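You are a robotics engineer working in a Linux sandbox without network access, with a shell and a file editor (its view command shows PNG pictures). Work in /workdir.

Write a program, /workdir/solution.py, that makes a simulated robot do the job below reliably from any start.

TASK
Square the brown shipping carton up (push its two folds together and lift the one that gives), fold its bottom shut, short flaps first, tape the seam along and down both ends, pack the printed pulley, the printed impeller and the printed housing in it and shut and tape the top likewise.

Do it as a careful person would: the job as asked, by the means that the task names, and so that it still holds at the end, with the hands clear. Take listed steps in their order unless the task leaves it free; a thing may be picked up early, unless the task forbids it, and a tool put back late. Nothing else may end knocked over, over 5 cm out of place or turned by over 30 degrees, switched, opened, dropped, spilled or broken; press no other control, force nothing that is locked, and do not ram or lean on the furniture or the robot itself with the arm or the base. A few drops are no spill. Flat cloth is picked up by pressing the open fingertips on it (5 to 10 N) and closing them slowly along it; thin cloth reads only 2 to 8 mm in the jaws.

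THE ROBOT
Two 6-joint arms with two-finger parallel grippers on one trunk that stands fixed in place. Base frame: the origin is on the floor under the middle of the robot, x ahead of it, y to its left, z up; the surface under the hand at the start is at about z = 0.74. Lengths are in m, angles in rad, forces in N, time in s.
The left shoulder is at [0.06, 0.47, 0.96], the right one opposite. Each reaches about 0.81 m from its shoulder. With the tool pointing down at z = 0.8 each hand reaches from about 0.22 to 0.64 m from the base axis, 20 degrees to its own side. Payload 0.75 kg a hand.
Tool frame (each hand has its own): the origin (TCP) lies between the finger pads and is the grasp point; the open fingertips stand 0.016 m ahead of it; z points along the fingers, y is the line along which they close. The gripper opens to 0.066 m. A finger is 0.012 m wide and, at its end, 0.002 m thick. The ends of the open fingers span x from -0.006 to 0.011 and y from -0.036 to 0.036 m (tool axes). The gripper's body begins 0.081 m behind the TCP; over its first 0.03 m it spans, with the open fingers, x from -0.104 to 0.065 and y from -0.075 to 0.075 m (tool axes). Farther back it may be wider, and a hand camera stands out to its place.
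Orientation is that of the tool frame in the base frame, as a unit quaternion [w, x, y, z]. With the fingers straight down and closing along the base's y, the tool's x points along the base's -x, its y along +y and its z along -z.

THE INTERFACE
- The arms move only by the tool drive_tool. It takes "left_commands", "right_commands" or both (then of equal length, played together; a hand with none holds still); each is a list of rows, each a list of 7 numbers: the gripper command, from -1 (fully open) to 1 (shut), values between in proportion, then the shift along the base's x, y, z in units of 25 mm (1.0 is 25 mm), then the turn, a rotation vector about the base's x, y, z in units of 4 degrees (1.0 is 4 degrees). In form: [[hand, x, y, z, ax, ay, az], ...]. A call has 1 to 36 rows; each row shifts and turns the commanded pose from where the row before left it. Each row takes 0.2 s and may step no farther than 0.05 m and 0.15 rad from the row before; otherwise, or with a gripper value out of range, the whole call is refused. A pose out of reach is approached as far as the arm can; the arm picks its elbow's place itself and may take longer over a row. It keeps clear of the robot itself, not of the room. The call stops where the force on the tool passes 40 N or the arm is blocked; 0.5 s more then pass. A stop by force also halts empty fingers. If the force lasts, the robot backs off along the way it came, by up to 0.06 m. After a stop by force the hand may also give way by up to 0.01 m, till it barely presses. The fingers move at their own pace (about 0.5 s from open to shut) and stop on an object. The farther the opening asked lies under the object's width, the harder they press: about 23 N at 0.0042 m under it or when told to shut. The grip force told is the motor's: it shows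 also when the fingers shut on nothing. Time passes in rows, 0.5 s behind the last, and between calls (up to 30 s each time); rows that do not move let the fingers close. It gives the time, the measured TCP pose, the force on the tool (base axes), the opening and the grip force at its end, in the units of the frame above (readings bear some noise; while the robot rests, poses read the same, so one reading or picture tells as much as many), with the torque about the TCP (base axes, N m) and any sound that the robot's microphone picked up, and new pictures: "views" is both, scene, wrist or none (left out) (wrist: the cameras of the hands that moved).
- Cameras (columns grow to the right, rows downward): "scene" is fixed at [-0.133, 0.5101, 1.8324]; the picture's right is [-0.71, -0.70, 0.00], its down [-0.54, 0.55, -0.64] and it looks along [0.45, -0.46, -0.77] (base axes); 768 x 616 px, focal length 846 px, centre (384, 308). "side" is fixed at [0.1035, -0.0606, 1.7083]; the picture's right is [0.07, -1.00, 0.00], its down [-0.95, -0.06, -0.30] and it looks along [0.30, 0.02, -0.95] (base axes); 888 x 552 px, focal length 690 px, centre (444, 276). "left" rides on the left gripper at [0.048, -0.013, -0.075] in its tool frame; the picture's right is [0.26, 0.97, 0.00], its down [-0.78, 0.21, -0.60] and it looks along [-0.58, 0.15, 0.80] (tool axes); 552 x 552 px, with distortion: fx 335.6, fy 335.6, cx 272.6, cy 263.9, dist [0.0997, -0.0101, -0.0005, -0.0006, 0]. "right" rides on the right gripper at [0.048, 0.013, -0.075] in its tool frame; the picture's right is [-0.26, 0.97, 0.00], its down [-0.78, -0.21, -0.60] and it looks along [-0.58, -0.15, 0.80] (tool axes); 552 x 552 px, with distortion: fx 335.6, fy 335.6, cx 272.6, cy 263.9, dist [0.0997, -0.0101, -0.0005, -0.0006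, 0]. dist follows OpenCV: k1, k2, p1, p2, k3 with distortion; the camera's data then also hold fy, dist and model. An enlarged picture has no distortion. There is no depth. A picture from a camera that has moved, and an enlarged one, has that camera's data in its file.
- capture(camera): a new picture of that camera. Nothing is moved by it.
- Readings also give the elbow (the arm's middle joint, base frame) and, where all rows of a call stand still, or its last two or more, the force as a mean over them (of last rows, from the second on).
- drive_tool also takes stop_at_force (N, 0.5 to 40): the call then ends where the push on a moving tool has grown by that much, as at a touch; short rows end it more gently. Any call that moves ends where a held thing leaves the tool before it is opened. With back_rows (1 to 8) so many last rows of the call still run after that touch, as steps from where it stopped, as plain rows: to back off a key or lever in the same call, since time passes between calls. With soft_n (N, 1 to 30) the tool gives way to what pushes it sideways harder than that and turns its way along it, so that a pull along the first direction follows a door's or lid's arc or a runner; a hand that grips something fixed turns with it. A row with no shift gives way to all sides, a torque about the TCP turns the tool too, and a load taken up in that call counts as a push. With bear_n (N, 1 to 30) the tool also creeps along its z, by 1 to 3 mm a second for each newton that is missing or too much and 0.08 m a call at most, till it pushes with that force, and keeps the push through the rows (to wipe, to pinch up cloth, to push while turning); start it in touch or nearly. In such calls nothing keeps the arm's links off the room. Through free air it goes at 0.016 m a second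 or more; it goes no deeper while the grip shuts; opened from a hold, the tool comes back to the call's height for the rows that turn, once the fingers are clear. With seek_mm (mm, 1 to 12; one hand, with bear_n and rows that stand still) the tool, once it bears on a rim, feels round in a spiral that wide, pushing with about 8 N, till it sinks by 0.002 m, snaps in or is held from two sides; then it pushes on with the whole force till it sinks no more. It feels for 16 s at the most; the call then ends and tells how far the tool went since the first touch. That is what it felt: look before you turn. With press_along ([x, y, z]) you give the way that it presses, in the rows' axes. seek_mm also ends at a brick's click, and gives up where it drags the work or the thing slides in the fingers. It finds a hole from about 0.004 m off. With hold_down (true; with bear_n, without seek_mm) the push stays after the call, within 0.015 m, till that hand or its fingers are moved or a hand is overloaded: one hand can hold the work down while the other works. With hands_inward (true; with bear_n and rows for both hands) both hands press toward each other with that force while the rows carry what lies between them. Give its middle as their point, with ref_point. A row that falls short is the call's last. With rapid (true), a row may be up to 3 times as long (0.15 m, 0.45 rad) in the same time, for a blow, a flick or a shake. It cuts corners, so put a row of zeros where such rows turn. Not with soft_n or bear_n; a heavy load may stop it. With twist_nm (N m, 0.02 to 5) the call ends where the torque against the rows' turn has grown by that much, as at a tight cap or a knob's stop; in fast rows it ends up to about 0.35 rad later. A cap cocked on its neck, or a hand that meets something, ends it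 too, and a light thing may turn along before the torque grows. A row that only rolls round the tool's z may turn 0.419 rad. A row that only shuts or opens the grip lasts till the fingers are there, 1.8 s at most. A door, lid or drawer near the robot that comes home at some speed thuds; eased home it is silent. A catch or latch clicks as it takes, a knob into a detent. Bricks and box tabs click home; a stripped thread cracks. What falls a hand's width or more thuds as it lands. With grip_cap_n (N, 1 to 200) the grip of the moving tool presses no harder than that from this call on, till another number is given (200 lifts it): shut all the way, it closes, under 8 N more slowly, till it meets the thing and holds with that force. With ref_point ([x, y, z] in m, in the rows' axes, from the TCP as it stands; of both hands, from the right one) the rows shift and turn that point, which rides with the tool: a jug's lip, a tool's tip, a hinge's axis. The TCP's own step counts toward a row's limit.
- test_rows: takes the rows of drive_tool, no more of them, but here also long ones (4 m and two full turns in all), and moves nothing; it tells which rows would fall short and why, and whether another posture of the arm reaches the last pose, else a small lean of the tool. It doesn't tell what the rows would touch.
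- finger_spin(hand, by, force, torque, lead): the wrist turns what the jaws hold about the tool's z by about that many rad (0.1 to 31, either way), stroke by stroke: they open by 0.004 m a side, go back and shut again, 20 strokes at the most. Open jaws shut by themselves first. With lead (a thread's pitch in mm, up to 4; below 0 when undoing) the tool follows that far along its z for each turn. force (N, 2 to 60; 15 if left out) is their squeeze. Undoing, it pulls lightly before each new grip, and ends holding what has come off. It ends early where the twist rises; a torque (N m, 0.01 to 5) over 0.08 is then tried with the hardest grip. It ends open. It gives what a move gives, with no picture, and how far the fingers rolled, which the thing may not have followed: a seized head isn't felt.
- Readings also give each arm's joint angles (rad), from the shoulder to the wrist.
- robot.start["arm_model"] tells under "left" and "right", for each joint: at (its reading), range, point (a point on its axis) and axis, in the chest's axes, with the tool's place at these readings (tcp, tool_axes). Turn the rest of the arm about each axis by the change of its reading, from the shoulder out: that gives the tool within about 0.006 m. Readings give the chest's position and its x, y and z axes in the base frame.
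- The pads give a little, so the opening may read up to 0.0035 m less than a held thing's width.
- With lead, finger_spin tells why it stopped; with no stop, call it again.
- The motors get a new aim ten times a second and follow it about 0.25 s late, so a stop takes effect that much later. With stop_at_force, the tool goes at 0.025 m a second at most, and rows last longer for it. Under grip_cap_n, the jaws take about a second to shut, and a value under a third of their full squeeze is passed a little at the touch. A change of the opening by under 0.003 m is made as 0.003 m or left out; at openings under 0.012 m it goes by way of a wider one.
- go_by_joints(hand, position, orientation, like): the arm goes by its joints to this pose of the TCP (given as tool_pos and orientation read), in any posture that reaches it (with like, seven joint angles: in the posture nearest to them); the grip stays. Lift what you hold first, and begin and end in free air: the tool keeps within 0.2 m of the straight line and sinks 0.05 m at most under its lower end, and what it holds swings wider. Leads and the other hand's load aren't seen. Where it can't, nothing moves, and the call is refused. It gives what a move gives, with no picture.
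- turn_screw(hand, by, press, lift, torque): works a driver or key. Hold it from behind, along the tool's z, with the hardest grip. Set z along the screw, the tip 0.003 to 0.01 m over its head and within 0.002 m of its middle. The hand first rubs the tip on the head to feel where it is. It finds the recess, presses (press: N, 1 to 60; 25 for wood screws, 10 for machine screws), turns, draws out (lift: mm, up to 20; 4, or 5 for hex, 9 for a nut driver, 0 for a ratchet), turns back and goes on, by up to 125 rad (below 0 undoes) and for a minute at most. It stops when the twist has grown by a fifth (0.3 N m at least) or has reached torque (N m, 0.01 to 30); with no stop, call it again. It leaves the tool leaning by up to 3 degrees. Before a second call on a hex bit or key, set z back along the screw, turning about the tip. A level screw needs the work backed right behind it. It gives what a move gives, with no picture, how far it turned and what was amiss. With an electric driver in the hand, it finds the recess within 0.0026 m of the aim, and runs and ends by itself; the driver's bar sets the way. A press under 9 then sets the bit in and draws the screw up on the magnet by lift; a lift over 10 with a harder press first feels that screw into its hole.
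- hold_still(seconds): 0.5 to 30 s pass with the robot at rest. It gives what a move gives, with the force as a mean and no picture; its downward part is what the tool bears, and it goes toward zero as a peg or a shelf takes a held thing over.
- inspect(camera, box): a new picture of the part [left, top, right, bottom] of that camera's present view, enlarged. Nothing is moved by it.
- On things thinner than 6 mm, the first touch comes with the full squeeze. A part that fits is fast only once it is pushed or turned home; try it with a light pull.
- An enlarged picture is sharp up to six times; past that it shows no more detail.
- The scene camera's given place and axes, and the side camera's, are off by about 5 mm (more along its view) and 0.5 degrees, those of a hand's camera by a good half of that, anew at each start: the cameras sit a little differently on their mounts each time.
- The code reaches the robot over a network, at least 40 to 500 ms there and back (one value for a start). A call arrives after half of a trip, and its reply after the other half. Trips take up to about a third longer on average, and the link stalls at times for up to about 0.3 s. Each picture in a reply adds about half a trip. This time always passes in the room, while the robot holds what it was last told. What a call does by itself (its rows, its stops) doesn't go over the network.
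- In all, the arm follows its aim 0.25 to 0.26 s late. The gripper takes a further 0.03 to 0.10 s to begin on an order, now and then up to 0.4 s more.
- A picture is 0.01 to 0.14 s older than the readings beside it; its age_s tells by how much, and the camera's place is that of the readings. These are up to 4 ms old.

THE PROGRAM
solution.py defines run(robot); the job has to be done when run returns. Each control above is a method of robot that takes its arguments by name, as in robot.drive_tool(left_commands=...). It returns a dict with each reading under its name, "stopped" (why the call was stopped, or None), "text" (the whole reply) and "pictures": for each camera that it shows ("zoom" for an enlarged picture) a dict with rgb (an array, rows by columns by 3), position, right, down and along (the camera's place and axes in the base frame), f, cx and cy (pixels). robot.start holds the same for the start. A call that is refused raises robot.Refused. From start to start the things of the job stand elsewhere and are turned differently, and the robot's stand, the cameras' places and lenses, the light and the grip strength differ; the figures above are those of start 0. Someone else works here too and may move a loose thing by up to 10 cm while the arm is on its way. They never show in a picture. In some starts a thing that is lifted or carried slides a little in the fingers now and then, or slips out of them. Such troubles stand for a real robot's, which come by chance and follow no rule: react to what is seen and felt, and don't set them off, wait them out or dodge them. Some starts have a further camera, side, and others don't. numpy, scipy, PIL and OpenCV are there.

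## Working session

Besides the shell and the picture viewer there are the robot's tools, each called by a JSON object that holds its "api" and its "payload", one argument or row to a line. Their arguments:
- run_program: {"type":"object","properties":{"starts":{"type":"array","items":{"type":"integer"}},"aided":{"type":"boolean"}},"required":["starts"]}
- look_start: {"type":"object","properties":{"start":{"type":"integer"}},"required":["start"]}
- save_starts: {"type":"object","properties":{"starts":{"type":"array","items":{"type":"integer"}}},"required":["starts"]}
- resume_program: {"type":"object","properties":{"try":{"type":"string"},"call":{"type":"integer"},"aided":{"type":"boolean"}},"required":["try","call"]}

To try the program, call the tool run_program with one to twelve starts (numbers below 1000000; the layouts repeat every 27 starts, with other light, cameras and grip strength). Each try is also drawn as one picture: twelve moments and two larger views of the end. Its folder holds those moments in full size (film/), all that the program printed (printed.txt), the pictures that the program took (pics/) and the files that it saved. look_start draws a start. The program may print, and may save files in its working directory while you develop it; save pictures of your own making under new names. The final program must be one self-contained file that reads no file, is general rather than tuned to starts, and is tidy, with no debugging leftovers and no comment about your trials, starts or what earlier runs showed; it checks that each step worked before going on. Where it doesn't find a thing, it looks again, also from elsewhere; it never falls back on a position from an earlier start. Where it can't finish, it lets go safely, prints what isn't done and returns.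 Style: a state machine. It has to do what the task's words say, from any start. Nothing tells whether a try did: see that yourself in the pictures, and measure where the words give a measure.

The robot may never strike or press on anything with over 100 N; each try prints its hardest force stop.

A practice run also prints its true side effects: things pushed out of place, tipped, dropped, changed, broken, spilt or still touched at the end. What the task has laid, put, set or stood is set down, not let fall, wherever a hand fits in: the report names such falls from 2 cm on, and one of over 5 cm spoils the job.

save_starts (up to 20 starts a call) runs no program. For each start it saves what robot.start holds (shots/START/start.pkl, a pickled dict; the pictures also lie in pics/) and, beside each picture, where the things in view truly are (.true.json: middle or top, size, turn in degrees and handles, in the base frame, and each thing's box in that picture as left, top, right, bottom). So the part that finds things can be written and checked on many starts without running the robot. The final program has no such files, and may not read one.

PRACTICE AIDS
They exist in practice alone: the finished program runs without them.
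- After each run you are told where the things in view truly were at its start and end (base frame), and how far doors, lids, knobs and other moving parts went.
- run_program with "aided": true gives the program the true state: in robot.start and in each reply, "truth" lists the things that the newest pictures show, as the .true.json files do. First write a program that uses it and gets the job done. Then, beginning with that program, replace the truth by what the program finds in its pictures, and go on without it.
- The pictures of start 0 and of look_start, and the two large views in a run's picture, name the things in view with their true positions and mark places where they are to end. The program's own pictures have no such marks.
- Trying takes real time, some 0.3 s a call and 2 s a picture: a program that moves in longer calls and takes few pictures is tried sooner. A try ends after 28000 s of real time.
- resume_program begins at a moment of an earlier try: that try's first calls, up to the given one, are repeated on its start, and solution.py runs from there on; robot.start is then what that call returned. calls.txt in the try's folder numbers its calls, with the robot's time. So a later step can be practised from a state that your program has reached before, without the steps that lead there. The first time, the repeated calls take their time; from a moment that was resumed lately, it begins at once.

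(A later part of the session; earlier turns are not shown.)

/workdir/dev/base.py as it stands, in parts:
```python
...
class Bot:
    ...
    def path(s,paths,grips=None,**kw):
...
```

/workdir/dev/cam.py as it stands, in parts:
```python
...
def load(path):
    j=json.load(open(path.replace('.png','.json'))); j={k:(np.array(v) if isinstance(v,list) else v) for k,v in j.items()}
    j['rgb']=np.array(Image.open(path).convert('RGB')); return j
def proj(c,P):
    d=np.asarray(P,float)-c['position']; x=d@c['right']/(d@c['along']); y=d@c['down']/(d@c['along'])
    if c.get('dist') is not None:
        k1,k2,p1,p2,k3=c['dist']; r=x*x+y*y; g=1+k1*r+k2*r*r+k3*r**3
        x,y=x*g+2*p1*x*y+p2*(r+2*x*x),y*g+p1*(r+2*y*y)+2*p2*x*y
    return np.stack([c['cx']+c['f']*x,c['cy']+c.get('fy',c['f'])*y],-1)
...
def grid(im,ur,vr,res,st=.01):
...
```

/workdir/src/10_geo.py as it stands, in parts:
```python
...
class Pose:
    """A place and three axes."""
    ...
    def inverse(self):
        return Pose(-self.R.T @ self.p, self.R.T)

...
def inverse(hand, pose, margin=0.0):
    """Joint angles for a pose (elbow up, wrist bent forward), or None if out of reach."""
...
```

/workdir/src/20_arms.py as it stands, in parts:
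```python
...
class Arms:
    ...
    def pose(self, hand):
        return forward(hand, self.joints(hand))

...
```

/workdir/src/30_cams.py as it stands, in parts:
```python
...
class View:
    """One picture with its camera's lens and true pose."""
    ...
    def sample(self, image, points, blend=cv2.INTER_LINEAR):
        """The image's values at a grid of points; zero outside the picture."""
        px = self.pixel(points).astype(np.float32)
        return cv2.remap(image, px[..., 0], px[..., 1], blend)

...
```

```bash
cd /workdir; cat src/30_cams.py dev/dbg.py dev/e7.py dev/cam.py mont.py
```

```text
# ----------------------------------------------------------------- cameras


class View:
    """One picture with its camera's lens and true pose."""

    def __init__(self, name, picture, arms):
        self.name, self.rgb = name, np.ascontiguousarray(picture["rgb"])
        self.focal = vec(picture["f"], picture.get("fy") or picture["f"])
        self.centre = vec(picture["cx"], picture["cy"]) - 0.5
        self.dist = np.zeros(5) if picture.get("dist") is None else np.asarray(picture["dist"], float)
        R = np.column_stack([picture[key] for key in ("right", "down", "along")])
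        self.pose = self.told = Pose(picture["position"], Rotation.from_matrix(R).as_matrix())
        self.joints = {hand: arms.told_joints(hand) for hand in HANDS}
        if name in HANDS:
            self.mount = arms.told_pose(name).inverse() @ self.told

    def correct(self, zero, errors):
        """Puts the camera where it truly is, given the joints' zero errors and the mounts' errors."""
        error = errors.get(self.name, np.zeros(6))
        base = self.told
        if self.name in HANDS:
            base = forward(self.name, self.joints[self.name] + zero[self.name]) @ self.mount
        self.pose = base @ Pose(error[:3], turn(error[3:]))

    def bend(self, x, y):
        k1, k2, p1, p2, k3 = self.dist
        r = np.minimum(x * x + y * y, 3.0)
        gain = 1 + r * (k1 + r * (k2 + r * k3))
        return x * gain + 2 * p1 * x * y + p2 * (r + 2 * x * x), y * gain + p1 * (r + 2 * y * y) + 2 * p2 * x * y

    def pixel(self, points):
        """Where points show; those behind the camera land far outside."""
        d = (np.asarray(points, float) - self.pose.p) @ self.pose.R
        depth = np.maximum(d[..., 2], 1e-3)
        px = np.stack(self.bend(d[..., 0] / depth, d[..., 1] / depth), -1) * self.focal + self.centre
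        return np.where(d[..., 2:] > 0.01, np.clip(px, -1e4, 1e4), -1e4)

    def ray(self, pixels):
        seen = (np.asarray(pixels, float) - self.centre) / self.focal
        n = seen.copy()
        for _ in range(8 if self.dist.any() else 0):
            n += seen - np.stack(self.bend(n[..., 0], n[..., 1]), -1)
        return np.concatenate([n, np.ones(n.shape[:-1] + (1,))], -1) @ self.pose.R.T

    def at_height(self, pixels, z):
        d = self.ray(pixels)
        return self.pose.p + d * (z - self.pose.p[2]) / np.minimum(d[..., 2:], -1e-3)

    def sample(self, image, points, blend=cv2.INTER_LINEAR):
        """The image's values at a grid of points; zero outside the picture."""
        px = self.pixel(points).astype(np.float32)
        return cv2.remap(image, px[..., 0], px[..., 1], blend)

    def green(self):
        r, g, b = cv2.split(cv2.GaussianBlur(self.rgb, (0, 0), 0.8).astype(np.float32))
        return (g > 1.1 * r + 3) & (g > 0.93 * b) & (g > 45)


class Map:
    """A grid over the table, rows along x and columns along y."""

    def __init__(self, cell, xs=(0.12, 0.84), ys=(-0.8, 0.7)):
        self.cell, self.corner = cell, vec(xs[0], ys[0])
        self.xy = np.stack(np.meshgrid(np.arange(*xs, cell), np.arange(*ys, cell), indexing="ij"), -1)

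    def at(self, z):
        return np.concatenate([self.xy, np.full(self.xy.shape[:2] + (1,), z)], -1)

    def index(self, point):
        i = np.round((np.asarray(point)[..., :2] - self.corner) / self.cell).astype(int)
        return np.clip(i[..., 0], 0, self.xy.shape[0] - 1), np.clip(i[..., 1], 0, self.xy.shape[1] - 1)


def box_kernel(n):
    return np.ones((n, n), np.uint8)


class Calibration:
    """Finds the joints' zero errors and the cameras' true mounts by matching the table's grain between pictures."""

    GRID = Map(0.00125)
    PATCH = 22

    def __init__(self, views):
        self.views = views
        self.names = sorted({view.name for view in views})
        spread = [[0.02, 0.01, 0.01, 0.05, 0.04, 0.05]] * 2
        spread += [[0.003] * 3 + [0.005] * 3 if name in HANDS else [0.006] * 3 + [0.009] * 3 for name in self.names]
        self.spread = np.concatenate(spread)
        self.values = np.zeros(len(self.spread))
        self.apply(self.values)

    def apply(self, values):
        parts = values.reshape(-1, 6)
        self.zero, self.errors = dict(zip(HANDS, parts)), dict(zip(self.names, parts[2:]))
        for view in self.views:
            view.correct(self.zero, self.errors)

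    def grain(self, view):
        """The table's grain as seen from straight above, and where it is seen."""
        points = self.GRID.at(TABLE)
        green = cv2.morphologyEx(view.green().astype(np.uint8), cv2.MORPH_CLOSE, box_kernel(5))
        seen = view.sample(cv2.erode(green, box_kernel(5)), points, cv2.INTER_NEAREST).astype(np.float32)
        seen *= np.linalg.norm(points - view.pose.p, axis=-1) * 0.45 < view.pose.p[2] - TABLE
        light = view.sample(np.log(cv2.GaussianBlur(view.rgb.sum(-1).astype(np.float32), (0, 0), 0.7) + 20), points)
        fine, coarse = (cv2.GaussianBlur(light * seen, (0, 0), s) / (cv2.GaussianBlur(seen, (0, 0), s) + 1e-3)
                        for s in (0.9, 3.5))
        return np.clip((fine - coarse) * seen, -0.1, 0.1), cv2.blur(seen, (2 * self.PATCH + 1,) * 2)

    def match(self, a, b, reach, stride):
        """Points of the map a and where their grain lies on the map b."""
        (grain_a, cover_a), (grain_b, cover_b) = a, b
        w, pairs = self.PATCH, []
        wide = cv2.copyMakeBorder(grain_b, reach, reach, reach, reach, cv2.BORDER_CONSTANT)
        usable = (cover_a > 0.85) & (cover_b > (0.4 if reach > 20 else 0.8))
        for i, j in np.argwhere(usable[w:-w:stride, w:-w:stride]) * stride + w:
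            score = cv2.matchTemplate(wide[i - w:i + w + 2 * reach + 1, j - w:j + w + 2 * reach + 1],
                                      grain_a[i - w:i + w + 1, j - w:j + w + 1], cv2.TM_CCORR)
            m, n = np.unravel_index(score.argmax(), score.shape)
            if not (0 < m < 2 * reach and 0 < n < 2 * reach):
                continue
            found = wide[i - w + m:i + w + m + 1, j - w + n:j + w + n + 1]
            if score[m, n] > 0.35 * norm(found) * norm(grain_a[i - w:i + w + 1, j - w:j + w + 1]):
                peak = [0.5 * (s[0] - s[2]) / (s[0] - 2 * s[1] + s[2] - 1e-12)
                        for s in (score[m - 1:m + 2, n], score[m, n - 1:n + 2])]
                pairs.append([self.GRID.xy[i, j], self.GRID.xy[i, j] + (vec(m, n) - reach + peak) * self.GRID.cell])
        if len(pairs) < 8:
            return None
        pairs = np.array(pairs)
        _, agree = cv2.estimateAffine2D(pairs[:, 0] * 1000, pairs[:, 1] * 1000, ransacReprojThreshold=4)
        pairs = pairs[agree[:, 0] > 0]
        if len(pairs) < 8 or agree.mean() < 0.25:
            return None
        pairs = pairs[::math.ceil(len(pairs) / 24)]
        return np.concatenate([pairs, np.full((len(pairs), 2, 1), TABLE)], -1)

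    def refine(self, reach, stride):
        """One round of matching and fitting. Gives the matched pictures of each camera and the error left."""
        maps = [self.grain(view) for view in self.views]
        ties = []
        for i, a in enumerate(self.views):
            for j, b in enumerate(self.views[:i]):
                pairs = self.match(maps[i], maps[j], reach, stride)
                if pairs is not None:
                    ties.append((i, a.pixel(pairs[:, 0]), j, b.pixel(pairs[:, 1])))
        if not ties:
            return {}, math.inf
        owner = np.concatenate([np.full(len(tie[1]), tie[k]) for k in (0, 2) for tie in ties])
        pixels = np.concatenate([tie[k] for k in (1, 3) for tie in ties])
        rays = {i: self.views[i].ray(pixels[owner == i]) @ self.views[i].pose.R for i in set(owner)}

        def misfit(values):
            self.apply(values)
            points = np.zeros((len(owner), 2))
            for i, ray in rays.items():
                camera = self.views[i].pose
                d = ray @ camera.R.T
                points[owner == i] = camera.p[:2] + d[:, :2] * (TABLE - camera.p[2]) / d[:, 2:]
            first, second = np.split(points, 2)
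            return np.concatenate([(first - second).ravel() / 0.001, values / self.spread])

        fit = least_squares(misfit, self.values, x_scale=self.spread, loss="soft_l1", max_nfev=15)
        self.values = fit.x
        self.apply(self.values)
        matched = {name: sum(self.views[i].name == name for i in rays) for name in self.names}
        return matched, float(np.median(np.abs(fit.fun[:-len(self.values)]))) * 0.001

    def run(self):
        for reach, stride in ((48, 24), (24, 24), (8, 22), (4, 22)):
            matched, error = self.refine(reach, stride)
        return all(matched.get(hand, 0) >= 4 for hand in HANDS) and error < 0.001


SURVEY = np.radians([[41, 24, 62, -2, 92, -92], [89, 10, 106, -68, 92, -74], [71, -7, 130, -97, 44, -64],
                     [41, 28, 63, 1, 86, 107], [-24, -27, 144, 74, 58, 94], [-44, -44, 155, 68, 78, 24]])
PARK = np.radians([0, -40, 120, 0, 85, 0])


import pickle,time,os
np.set_printoptions(precision=4,suppress=True,linewidth=170)
TR={}
def tr(robot,tag='',cam='scene',quiet=False):
    r=robot.capture(camera=cam); TR.clear()
    for t in r.get('truth',[]) or []: TR[t['name'].replace('brown shipping ','')]=t
    c=TR.get('carton')
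    if not quiet: print(tag,'| C',c and (c['centre'],c['yaw'],c['tilt']),' '.join(sorted(''.join(w[0] for w in k.split()[1:3])+'=%g'%v['now'] for k,v in TR.items() if 'now' in v and abs(v['now'])>.5 and 'back wall' not in k)))
    return r
def show(arms,tag='',hands=HANDS):
    print(tag,'t=%.0f'%arms.reading['clock'],*['%s p%s miss%s F%s'%(h[0],np.round(arms.pose(h).p,3),np.round(arms.miss(h)*1e3).astype(int),np.round(arms.reading[h+'_ft_force']).astype(int)) for h in hands],arms.reading['stopped'] or '')
def run(robot):
    arms=Arms(robot); views=[]
    for k in range(6):
        arms.swing({'left':SURVEY[(k+3)%6],'right':SURVEY[k]},rest=1,views='wrist')
        views+=[View(h,arms.reading['pictures'][h],arms) for h in HANDS]
    arms.swing({h:PARK for h in HANDS})
    views+=[View(c,robot.capture(camera=c)['pictures'][c],arms) for c in('scene','side')]
    t=time.process_time(); cal=Calibration(views); print(cal.run(),time.process_time()-t)
    print(np.degrees(cal.zero['left']),np.degrees(cal.zero['right'])); 
    for h in HANDS: arms.set_zero(h,cal.zero[h])
    log=[]
    for q0 in([35,25,70,0,80,0],[30,10,110,90,70,-60],[10,-10,120,40,60,30]):
        q0=np.radians(q0); arms.swing({h:q0 for h in HANDS})
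        for d in(.06,-.06,.06,-.06):
            arms.swing({h:q0+d*vec(1,1,-1,1,1,1) for h in HANDS})
            print(*[np.degrees(arms.joints(h)-arms.aim[h]).round(2) for h in HANDS])
    arms.swing({'left':PARK}); sil=[]
    for g in(OPEN,SHUT):
      arms.grip['right']=g
      for z,x in((EY,EZ),(EY,-EX),(vec(0,.2,1),-EX)):
        p=vec(.36,-.2,1.0) if z[2]==0 else vec(.36,-.3,1.2)
        arms.swing({'right':Pose(p,axes(z,x=x))},rest=1) if inverse('right',Pose(p,axes(z,x=x))) is not None else print('no')
        c=views[-1].pixel(arms.pose('right')@vec(0,0,-.09)); 
        v=View('side',robot.inspect(camera='side',box=[int(c[0]-120),int(c[1]-120),int(c[0]+120),int(c[1]+120)])['pictures']['zoom'],arms); v.correct(cal.zero,cal.errors)
        sil.append((arms.pose('right').__dict__,{k:(x.__dict__ if isinstance(x,Pose) else x) for k,x in v.__dict__.items()}))
    pickle.dump((cal.zero,cal.errors,sil,[{k:(x.__dict__ if isinstance(x,Pose) else x) for k,x in v.__dict__.items()} for v in views]),open('cal.pkl','wb'))
import json,numpy as np,cv2
from PIL import Image
def load(path):
    j=json.load(open(path.replace('.png','.json'))); j={k:(np.array(v) if isinstance(v,list) else v) for k,v in j.items()}
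    j['rgb']=np.array(Image.open(path).convert('RGB')); return j
def proj(c,P):
    d=np.asarray(P,float)-c['position']; x=d@c['right']/(d@c['along']); y=d@c['down']/(d@c['along'])
    if c.get('dist') is not None:
        k1,k2,p1,p2,k3=c['dist']; r=x*x+y*y; g=1+k1*r+k2*r*r+k3*r**3
        x,y=x*g+2*p1*x*y+p2*(r+2*x*x),y*g+p1*(r+2*y*y)+2*p2*x*y
    return np.stack([c['cx']+c['f']*x,c['cy']+c.get('fy',c['f'])*y],-1)
def ortho(c,o,u,v,ur,vr,res):
    U,Vv=np.meshgrid(np.arange(ur[0],ur[1],res),np.arange(vr[1],vr[0],-res))
    P=o+U[...,None]*u+Vv[...,None]*v; m=proj(c,P).astype(np.float32)
    return cv2.remap(c['rgb'],m[...,0]-.5,m[...,1]-.5,cv2.INTER_LINEAR)
def grid(im,ur,vr,res,st=.01):
    im=im.copy()
    for a in np.arange(np.ceil(ur[0]/st)*st,ur[1],st):
        x=int(round((a-ur[0])/res)); k=int(round(a/st))
        im[:,x]=(im[:,x]*(.5 if k%5==0 else .8)+(127 if k%5==0 else 50)).astype(np.uint8)
        if k%2==0: cv2.putText(im,str(int(round(a*1000))),(x+1,10),0,.35,(255,255,0),1)
    for a in np.arange(np.ceil(vr[0]/st)*st,vr[1],st):
        y=min(im.shape[0]-1,int(round((vr[1]-a)/res))); k=int(round(a/st))
        im[y]=(im[y]*(.5 if k%5==0 else .8)+(127 if k%5==0 else 50)).astype(np.uint8)
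        if k%2==0: cv2.putText(im,str(int(round(a*1000))),(1,y-1),0,.35,(255,255,0),1)
    return im
import sys
from PIL import Image
# usage: mont.py out cols width files...
out,cols,w=sys.argv[1],int(sys.argv[2]),int(sys.argv[3]); fs=sys.argv[4:]
ims=[Image.open(f).convert('RGB') for f in fs]
ims=[i.resize((w,int(i.height*w/i.width)),Image.LANCZOS) for i in ims]
rows=[ims[i:i+cols] for i in range(0,len(ims),cols)]
H=sum(max(i.height for i in r) for r in rows)
W=Image.new('RGB',(cols*w,H)); y=0
for r in rows:
    for k,i in enumerate(r): W.paste(i,(k*w,y))
    y+=max(i.height for i in r)
W.save(out)
```

```bash
cd /workdir; cat > dev/a5.py <<'E'
import pickle,sys
exec(open('src/10_geo.py').read()); exec(open('src/20_arms.py').read()); exec(open('src/30_cams.py').read())
sys.path.insert(0,'dev'); from cam import grid
from PIL import Image
def mkview(d):
    v=View.__new__(View)
    for k,x in d.items(): setattr(v,k,Pose(**x) if isinstance(x,dict) and 'R' in x else x)
    return v
zero,err,sil,views=pickle.load(open('runs/014_start15/cal.pkl','rb'))
out=[]
for hp,vd in sil:
    H=Pose(**hp); v=mkview(vd); print(H.p,H.R.round(2).tolist(),v.rgb.shape)
    up=abs(H.R[2,0])>.7
    res=.0005; ur=(-.24,.04); vr=(-.13,.13)
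    U,V=np.meshgrid(np.arange(*ur,res),np.arange(vr[1],vr[0],-res))
    P=np.stack([0*U,V,U],-1) if up else np.stack([V,0*U,U],-1)
    out.append(grid(v.sample(v.rgb,H@P),ur,vr,res))
    print('cam in tool',H.inverse()@v.pose.p)
Image.fromarray(np.vstack([np.hstack(out[:2]),np.hstack(out[2:4])])).save('pics/hand.png')
E
python dev/a5.py
```

```text
[ 0.36171806 -0.20169061  1.00480796] [[-0.0, 1.0, 0.02], [0.02, -0.02, 1.0], [1.0, 0.0, -0.02]] (552, 888, 3)
cam in tool [ 1.07194713 -0.38592394  0.36283905]
[ 0.35969278 -0.20089265  1.00390804] [[-1.0, 0.02, 0.02], [0.02, -0.01, 1.0], [0.02, 1.0, 0.01]] (552, 888, 3)
cam in tool [0.40443007 1.05139991 0.40050253]
[ 0.35969278 -0.20089265  1.00390804] [[-1.0, 0.02, 0.02], [0.02, -0.01, 1.0], [0.02, 1.0, 0.01]] (552, 888, 3)
cam in tool [0.40443007 1.05139991 0.40050253]
[ 0.36105906 -0.20108497  1.00105126] [[0.02, 1.0, 0.02], [0.02, -0.03, 1.0], [1.0, -0.01, -0.02]] (552, 888, 3)
cam in tool [ 1.06844478 -0.40476791  0.36230678]
[ 0.35940767 -0.20090572  1.00421724] [[-1.0, 0.02, 0.01], [0.01, -0.01, 1.0], [0.02, 1.0, 0.01]] (552, 888, 3)
cam in tool [0.40351519 1.05179157 0.39931842]
[ 0.35940767 -0.20090572  1.00421724] [[-1.0, 0.02, 0.01], [0.01, -0.01, 1.0], [0.02, 1.0, 0.01]] (552, 888, 3)
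cam in tool [0.40351519 1.05179157 0.39931842]
```

View /workdir/pics/hand.png

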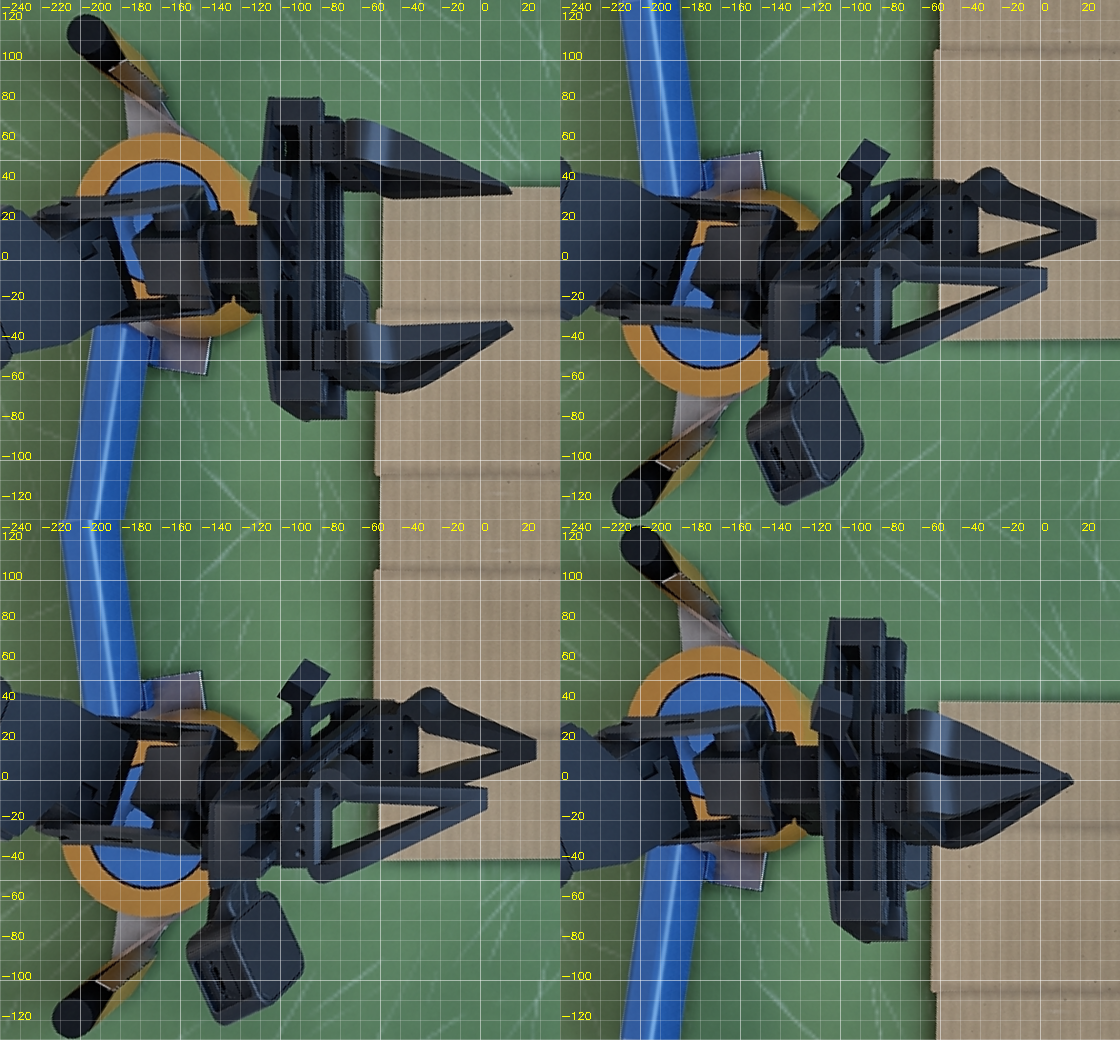

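```bash
cd /workdir
cat summ.py; python summ.py | head -30; python - <<'E'
import json,glob
f=sorted(glob.glob('/workdir/shots/0/pics/*side.true.json'))[0]
print(open(f).read()[:3500])
E
```

```text
import json,pickle,glob
for s in range(27):
    th={}
    for c in ['scene','side','left','right']:
        try: t=json.load(open(f'shots/{s}/pics/000_{c}.true.json'))
        except: continue
        for x in t['things']: th.setdefault(x['name'],x)
    st=pickle.load(open(f'shots/{s}/start.pkl','rb'))
    def f(n):
        x=th.get(n)
        if not x: return '--'
        return f"{x['centre'][0]:.2f},{x['centre'][1]:.2f},{x.get('yaw'):.0f}"
    c=th['brown shipping carton']
    print(s,'C',f('brown shipping carton'),c['size'],c['foot_top_z'][0],th['brown shipping carton inside']['size'],'G',f('blue tape gun'),'P',f('printed pulley'),'I',f('printed impeller'),'H',f('printed housing'),'L',f('leaflet'),list(st['pictures']).__len__(), [n for n in th if not any(k in n for k in ['carton','gun','printed','leaflet'])])
0 C 0.40,-0.11,-81 [0.22, 0.101, 0.004] 0.74 [0.208, 0.138] G 0.42,-0.45,11 P 0.51,0.27,-21 I 0.46,0.10,-113 H 0.66,0.21,-10 L 0.73,-0.09,-84 4 []
1 C 0.42,-0.04,-90 [0.22, 0.101, 0.004] 0.74 [0.208, 0.138] G -- P 0.41,0.14,-135 I 0.44,0.26,36 H 0.33,0.20,-102 L -- 4 []
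2 C 0.37,-0.08,-113 [0.22, 0.101, 0.004] 0.74 [0.208, 0.138] G -- P 0.50,0.22,21 I 0.38,0.14,-66 H 0.48,0.12,53 L 0.71,-0.09,-90 4 ['red scrap tray']
3 C 0.39,-0.10,-77 [0.22, 0.101, 0.004] 0.74 [0.208, 0.138] G -- P 0.50,0.07,65 I 0.56,0.17,-107 H 0.36,0.10,-172 L 0.69,-0.12,-87 4 ['red scrap tray']
4 C 0.38,-0.11,-118 [0.22, 0.101, 0.004] 0.74 [0.208, 0.138] G -- P 0.31,0.22,-98 I 0.63,0.12,-161 H 0.31,0.15,-171 L -- 4 []
5 C 0.33,-0.10,-92 [0.22, 0.101, 0.004] 0.74 [0.208, 0.138] G 0.42,-0.47,23 P 0.59,0.17,69 I 0.38,0.11,49 H 0.50,0.11,-180 L 0.73,-0.14,-88 4 ['red scrap tray']
6 C 0.34,-0.20,-88 [0.22, 0.101, 0.004] 0.74 [0.208, 0.138] G -- P 0.32,0.02,-24 I 0.50,0.06,159 H 0.61,-0.13,-112 L -- 4 []
7 C 0.38,-0.18,-110 [0.22, 0.101, 0.004] 0.74 [0.208, 0.138] G 0.44,-0.51,19 P 0.32,0.05,-162 I 0.42,0.14,61 H 0.42,0.04,117 L 0.68,-0.14,-77 4 ['red scrap tray']
8 C 0.37,-0.19,-77 [0.22, 0.101, 0.004] 0.74 [0.208, 0.138] G 0.54,-0.58,-3 P 0.35,0.06,49 I 0.44,0.00,-7 H 0.49,0.11,-153 L 0.73,-0.19,-82 4 ['red scrap tray']
9 C 0.35,-0.10,-66 [0.22, 0.101, 0.004] 0.74 [0.208, 0.138] G 0.41,-0.47,25 P 0.34,0.16,134 I 0.44,0.13,-96 H 0.55,0.18,20 L 0.72,-0.13,-87 4 ['red scrap tray']
10 C 0.38,-0.08,-96 [0.22, 0.101, 0.004] 0.74 [0.208, 0.138] G -- P 0.31,0.11,-43 I 0.44,0.11,-164 H 0.55,0.18,124 L -- 4 []
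11 C 0.39,-0.10,-48 [0.22, 0.101, 0.004] 0.74 [0.208, 0.138] G -- P 0.46,0.10,55 I 0.31,0.12,-144 H 0.29,0.23,65 L -- 4 ['red scrap tray']
12 C 0.40,-0.17,-85 [0.22, 0.101, 0.004] 0.74 [0.208, 0.138] G -- P 0.44,0.03,-165 I 0.44,0.19,86 H 0.59,0.06,142 L -- 4 []
13 C 0.39,-0.14,-79 [0.22, 0.101, 0.004] 0.74 [0.208, 0.138] G -- P 0.50,0.10,-47 I 0.49,0.22,96 H 0.35,0.11,162 L -- 4 []
14 C 0.48,-0.05,-77 [0.22, 0.101, 0.004] 0.74 [0.208, 0.138] G -- P 0.40,0.20,-81 I 0.33,0.08,-96 H 0.55,0.27,-172 L -- 4 ['red scrap tray']
15 C 0.37,-0.10,-90 [0.22, 0.101, 0.004] 0.74 [0.208, 0.138] G -- P 0.28,0.12,-2 I 0.58,0.12,124 H 0.43,0.26,-140 L -- 4 []
16 C 0.45,-0.12,-88 [0.22, 0.101, 0.004] 0.74 [0.208, 0.138] G 0.44,-0.50,9 P 0.39,0.04,150 I 0.52,0.15,-56 H 0.36,0.19,173 L 0.75,-0.15,-95 4 []
17 C 0.50,-0.12,-100 [0.22, 0.101, 0.004] 0.74 [0.208, 0.138] G -- P 0.46,0.13,14 I 0.48,0.29,-114 H 0.59,0.14,-130 L -- 4 []
18 C 0.36,-0.17,-64 [0.22, 0.101, 0.004] 0.74 [0.208, 0.138] G 0.41,-0.50,15 P 0.40,0.03,175 I 0.29,0.11,67 H 0.53,-0.02,-76 L 0.71,-0.20,-93 4 []
19 C 0.44,-0.06,-84 [0.22, 0.101, 0.004] 0.74 [0.208, 0.138] G 0.42,-0.38,4 P 0.31,0.22,-48 I 0.62,0.19,60 H 0.39,0.13,-154 L 0.74,-0.19,-92 4 ['red scrap tray']
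20 C 0.41,-0.17,-103 [0.22, 0.101, 0.004] 0.74 [0.208, 0.138] G 0.46,-0.54,8 P 0.44,0.02,73 I 0.34,0.14,-154 H 0.47,0.14,75 L 0.68,-0.20,-90 4 ['red scrap tray']
21 C 0.42,0.03,-102 [0.22, 0.101, 0.004] 0.74 [0.208, 0.138] G -- P 0.32,0.31,172 I 0.44,0.22,177 H 0.41,0.31,13 L -- 4 ['red scrap tray']
22 C 0.29,-0.22,-85 [0.22, 0.101, 0.004] 0.74 [0.208, 0.138] G 0.47,-0.56,-4 P 0.47,-0.03,100 I 0.29,0.08,166 H 0.52,-0.12,168 L -- 4 []
23 C 0.46,-0.16,-72 [0.22, 0.101, 0.004] 0.74 [0.208, 0.138] G 0.44,-0.53,11 P 0.40,0.02,-102 I 0.37,0.13,78 H 0.49,0.06,175 L 0.71,-0.12,-79 4 []
24 C 0.42,-0.14,-69 [0.22, 0.101, 0.004] 0.74 [0.208, 0.138] G -- P 0.63,-0.07,80 I 0.48,0.18,-154 H 0.35,0.07,36 L -- 4 []
25 C 0.37,-0.18,-91 [0.22, 0.101, 0.004] 0.74 [0.208, 0.138] G 0.46,-0.56,7 P 0.49,0.01,18 I 0.33,0.02,16 H 0.33,0.17,35 L 0.71,-0.14,-103 4 ['red scrap tray']
26 C 0.42,-0.16,-90 [0.22, 0.101, 0.004] 0.74 [0.208, 0.138] G -- P 0.51,0.10,5 I 0.33,0.01,-113 H 0.42,0.16,8 L -- 4 []
{"time_s": 0.0, "things": [{"name": "brown shipping carton", "centre": [0.401, -0.113, 0.742], "size": [0.22, 0.101, 0.004], "yaw": -81.0, "tilt": 0, "foot_top_z": [0.74, 0.743]}, {"name": "printed pulley", "centre": [0.512, 0.267, 0.755], "size": [0.052, 0.052, 0.03], "yaw": -21.0, "tilt": 0, "foot_top_z": [0.74, 0.77], "box": [233, 179, 271, 217]}, {"name": "brown shipping carton inside", "top": [0.357, -0.119, 0.818], "size": [0.208, 0.138], "yaw": -81.0}, {"name": "printed impeller", "centre": [0.464, 0.101, 0.754], "size": [0.054, 0.054, 0.028], "yaw": -113.0, "tilt": 0, "foot_top_z": [0.74, 0.768], "box": [338, 215, 376, 254]}, {"name": "printed housing", "centre": [0.661, 0.212, 0.757], "size": [0.076, 0.044, 0.034], "yaw": -10.0, "tilt": 0, "foot_top_z": [0.74, 0.774], "box": [279, 86, 321, 139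]}, {"name": "brown shipping carton left wall", "centre": [0.395, -0.078, 0.748], "moves": "turns", "axis": [-0.99, -0.15, 0.0], "pivot": [0.407, -0.152, 0.749], "now": 2.0, "shut_open": [90.0, 0.0], "box": [420, 252, 530, 323]}, {"name": "brown shipping carton left bottom flap", "centre": [0.312, -0.091, 0.748], "handles": [[0.286, -0.119, 0.749]], "moves": "turns", "axis": [0.15, -0.99, 0.03], "pivot": [0.349, -0.085, 0.748], "now": 0.0, "shut_open": [90.0, 0.0], "box": [428, 313, 535, 375]}, {"name": "brown shipping carton front bottom flap", "centre": [0.313, -0.126, 0.742], "handles": [[0.278, -0.095, 0.742]], "moves": "turns", "axis": [-0.15, 0.99, 0.0], "pivot": [0.351, -0.12, 0.742], "now": 0.0, "shut_open": [90.0, 0.0], "box": [432, 317, 584, 378]}, {"name": "brown shipping carton left top flap", "centre": [0.479, -0.065, 0.748], "handles": [[0.509, -0.06, 0.748]], "moves": "turns", "axis": [-0.15, 0.99, -0.03], "pivot": [0.442, -0.071, 0.748], "now": 0.0, "shut_open": [90.0, 0.0], "box": [419, 204, 520, 260]}, {"name": "brown shipping carton front top flap", "centre": [0.489, -0.099, 0.742], "handles": [[0.518, -0.095, 0.742]], "moves": "turns", "axis": [0.15, -0.99, 0.0], "pivot": [0.451, -0.105, 0.742], "now": 0.0, "shut_open": [90.0, 0.0], "box": [419, 204, 524, 249]}, {"name": "brown shipping carton back wall", "centre": [0.424, -0.261, 0.751], "moves": "turns", "axis": [-0.99, -0.15, 0.0], "pivot": [0.44, -0.369, 0.749], "now": 178.0, "shut_open": [90.0, 0.0], "box": [525, 246, 670, 316]}, {"name": "brown shipping carton back bottom flap", "centre": [0.336, -0.274, 0.751], "handles": [[0.312, -0.314, 0.751]], "moves": "turns", "axis": [0.15, -0.99, 0.0], "pivot": [0.373, -0.268, 0.751], "now": 0.0, "shut_open": [90.0, 0.0], "box": [533, 304, 691, 368]}, {"name":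 "brown shipping carton back top flap", "centre": [0.511, -0.247, 0.751], "handles": [[0.541, -0.243, 0.751]], "moves": "turns", "axis": [-0.15, 0.99, 0.0], "pivot": [0.474, -0.253, 0.751], "now": 0.0, "shut_open": [90.0, 0.0], "box": [518, 190, 665, 248]}, {"name": "leaflet", "centre": [0.733, -0.091, 0.873], "size": [0.42, 0.193, 0.265], "yaw": -84.0, "tilt": 0, "foot_top_z": [0.74, 1.005], "box": [347, 0, 657, 144]}, {"name": "blue tape gun", "centre": [0.425, -0.452, 0.769], "size": [0.307, 0.125, 0.058], "yaw": 11.0, "tilt": 0, "foot_top_z": [0.74, 0.798], "handles": [[0.337, -0.488, 0.769]], "box": [688, 169, 773, 310]}]}
```

```bash
cd /workdir; ls runs/012_start0/pics | head -30; ls shots/3/pics; python mont.py pics/m.png 3 520 shots/0/pics/*scene.png shots/3/pics/*scene.png shots/7/pics/*scene.png shots/12/pics/*scene.png shots/20/pics/*scene.png shots/24/pics/*scene.png
```

```text
000_left.json
000_left.png
000_left.true.json
000_right.json
000_right.png
000_right.true.json
000_scene.json
000_scene.png
000_scene.true.json
000_side.json
000_side.png
000_side.true.jsonls: cannot access 'runs/012_start0/pics': No such file or directory
```

View /workdir/pics/m.png

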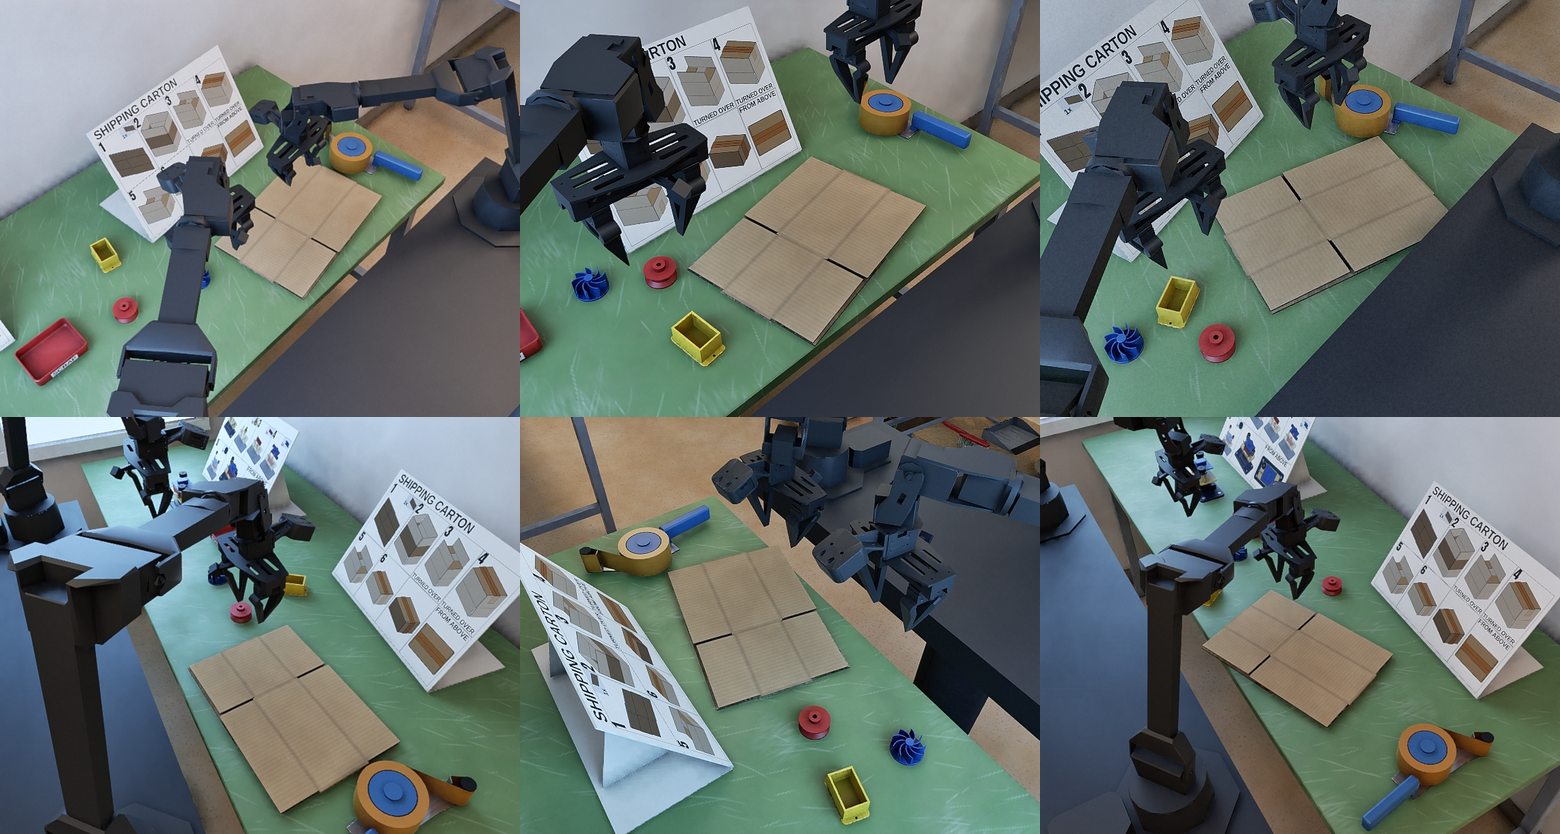

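{"api": "save_starts", "payload": {
  "starts": [27,28,29,30,31,32,33,34,35,36,37,38]
}}

```text
shots/27: start.pkl, pics/000_scene.true.json, pics/000_right.true.json, pics/000_left.true.json, pics/000_side.true.json
shots/28: start.pkl, pics/000_scene.true.json, pics/000_right.true.json, pics/000_left.true.json, pics/000_side.true.json
shots/29: start.pkl, pics/000_scene.true.json, pics/000_right.true.json, pics/000_left.true.json, pics/000_side.true.json
shots/30: start.pkl, pics/000_scene.true.json, pics/000_right.true.json, pics/000_left.true.json, pics/000_side.true.json
shots/31: start.pkl, pics/000_scene.true.json, pics/000_right.true.json, pics/000_left.true.json, pics/000_side.true.json
shots/32: start.pkl, pics/000_scene.true.json, pics/000_right.true.json, pics/000_left.true.json, pics/000_side.true.json
shots/33: start.pkl, pics/000_scene.true.json, pics/000_right.true.json, pics/000_left.true.json, pics/000_side.true.json
shots/34: start.pkl, pics/000_scene.true.json, pics/000_right.true.json, pics/000_left.true.json, pics/000_side.true.json
shots/35: start.pkl, pics/000_scene.true.json, pics/000_right.true.json, pics/000_left.true.json, pics/000_side.true.json
shots/36: start.pkl, pics/000_scene.true.json, pics/000_right.true.json, pics/000_left.true.json, pics/000_side.true.json
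shots/37: start.pkl, pics/000_scene.true.json, pics/000_right.true.json, pics/000_left.true.json, pics/000_side.true.json
shots/38: start.pkl, pics/000_scene.true.json, pics/000_right.true.json, pics/000_left.true.json, pics/000_side.true.json
```

```bash
cd /workdir; cat > dev/a6.py <<'E'
import sys; sys.path.insert(0,'dev'); from cam import *
out=[]
for s,c in((20,'scene'),(20,'side'),(3,'scene'),(3,'side')):
    v=load(f'shots/{s}/pics/000_{c}.png'); im=v['rgb'].copy()
    for z,x,col in((.833,.15,(255,0,0)),(.833,.18,(255,255,0)),(.74,.15,(0,255,255))):
        p=proj(v,[[x,y,z] for y in np.linspace(-.7,.7,57)])
        for q in p: cv2.circle(im,(int(q[0]),int(q[1])),2,col,-1)
    out.append(cv2.resize(im,(760,int(im.shape[0]*760/im.shape[1]))))
h=max(o.shape[0] for o in out); out=[np.pad(o,((0,h-o.shape[0]),(0,0),(0,0))) for o in out]
Image.fromarray(np.vstack([np.hstack(out[:2]),np.hstack(out[2:])])).save('pics/m.png')
E
python dev/a6.py; python - <<'E'
import pickle
s=pickle.load(open('/workdir/shots/0/start.pkl','rb')); print(s.keys()); print(s['arm_model']['left'])
E
```

```text
dict_keys(['stopped', 'text', 'clock', 'left_tool_pos', 'left_orientation', 'left_ft_force', 'left_moment', 'left_finger_gap', 'left_finger_force', 'left_joint angles', 'left_elbow', 'right_tool_pos', 'right_orientation', 'right_ft_force', 'right_moment', 'right_finger_gap', 'right_finger_force', 'right_joint angles', 'right_elbow', 'chest position', 'chest axes', 'pictures', 'arm_model'])
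{'at': [0.87266, 0.11292, 0.0, 1.41808, -0.00052, 1.63276, 0.869], 'range': [[-3.05433, 3.05433], [-1.81514, 1.22173], [0.0, 0.0], [0.03491, 3.10669], [-3.05433, 3.05433], [-1.8326, 2.19911], [-3.05433, 3.05433]], 'point': [[0.06, 0.47, -0.048], [0.06, 0.47, 0.0], [0.06, 0.47, 0.0], [0.1198, 0.3988, 0.2914], [0.2482, 0.2457, 0.2993], [0.3125, 0.1691, 0.3033], [0.311, 0.171, 0.1985]], 'axis': [[0.0, 0.0, -1.0], [0.766, 0.6428, 0.0], [0.0, 0.0, 0.0], [0.766, 0.6428, 0.0], [-0.6423, 0.7654, -0.0396], [0.766, 0.6428, 0.0005], [0.0139, -0.0174, 0.9998]], 'slides': [False, False, False, False, False, False, False], 'tcp': [0.3098, 0.1726, 0.1036], 'tool_axes': [[-0.9999, 0.0028, 0.0132], [0.003, 0.9998, 0.0174], [-0.0132, 0.0174, -0.9998]]}
```

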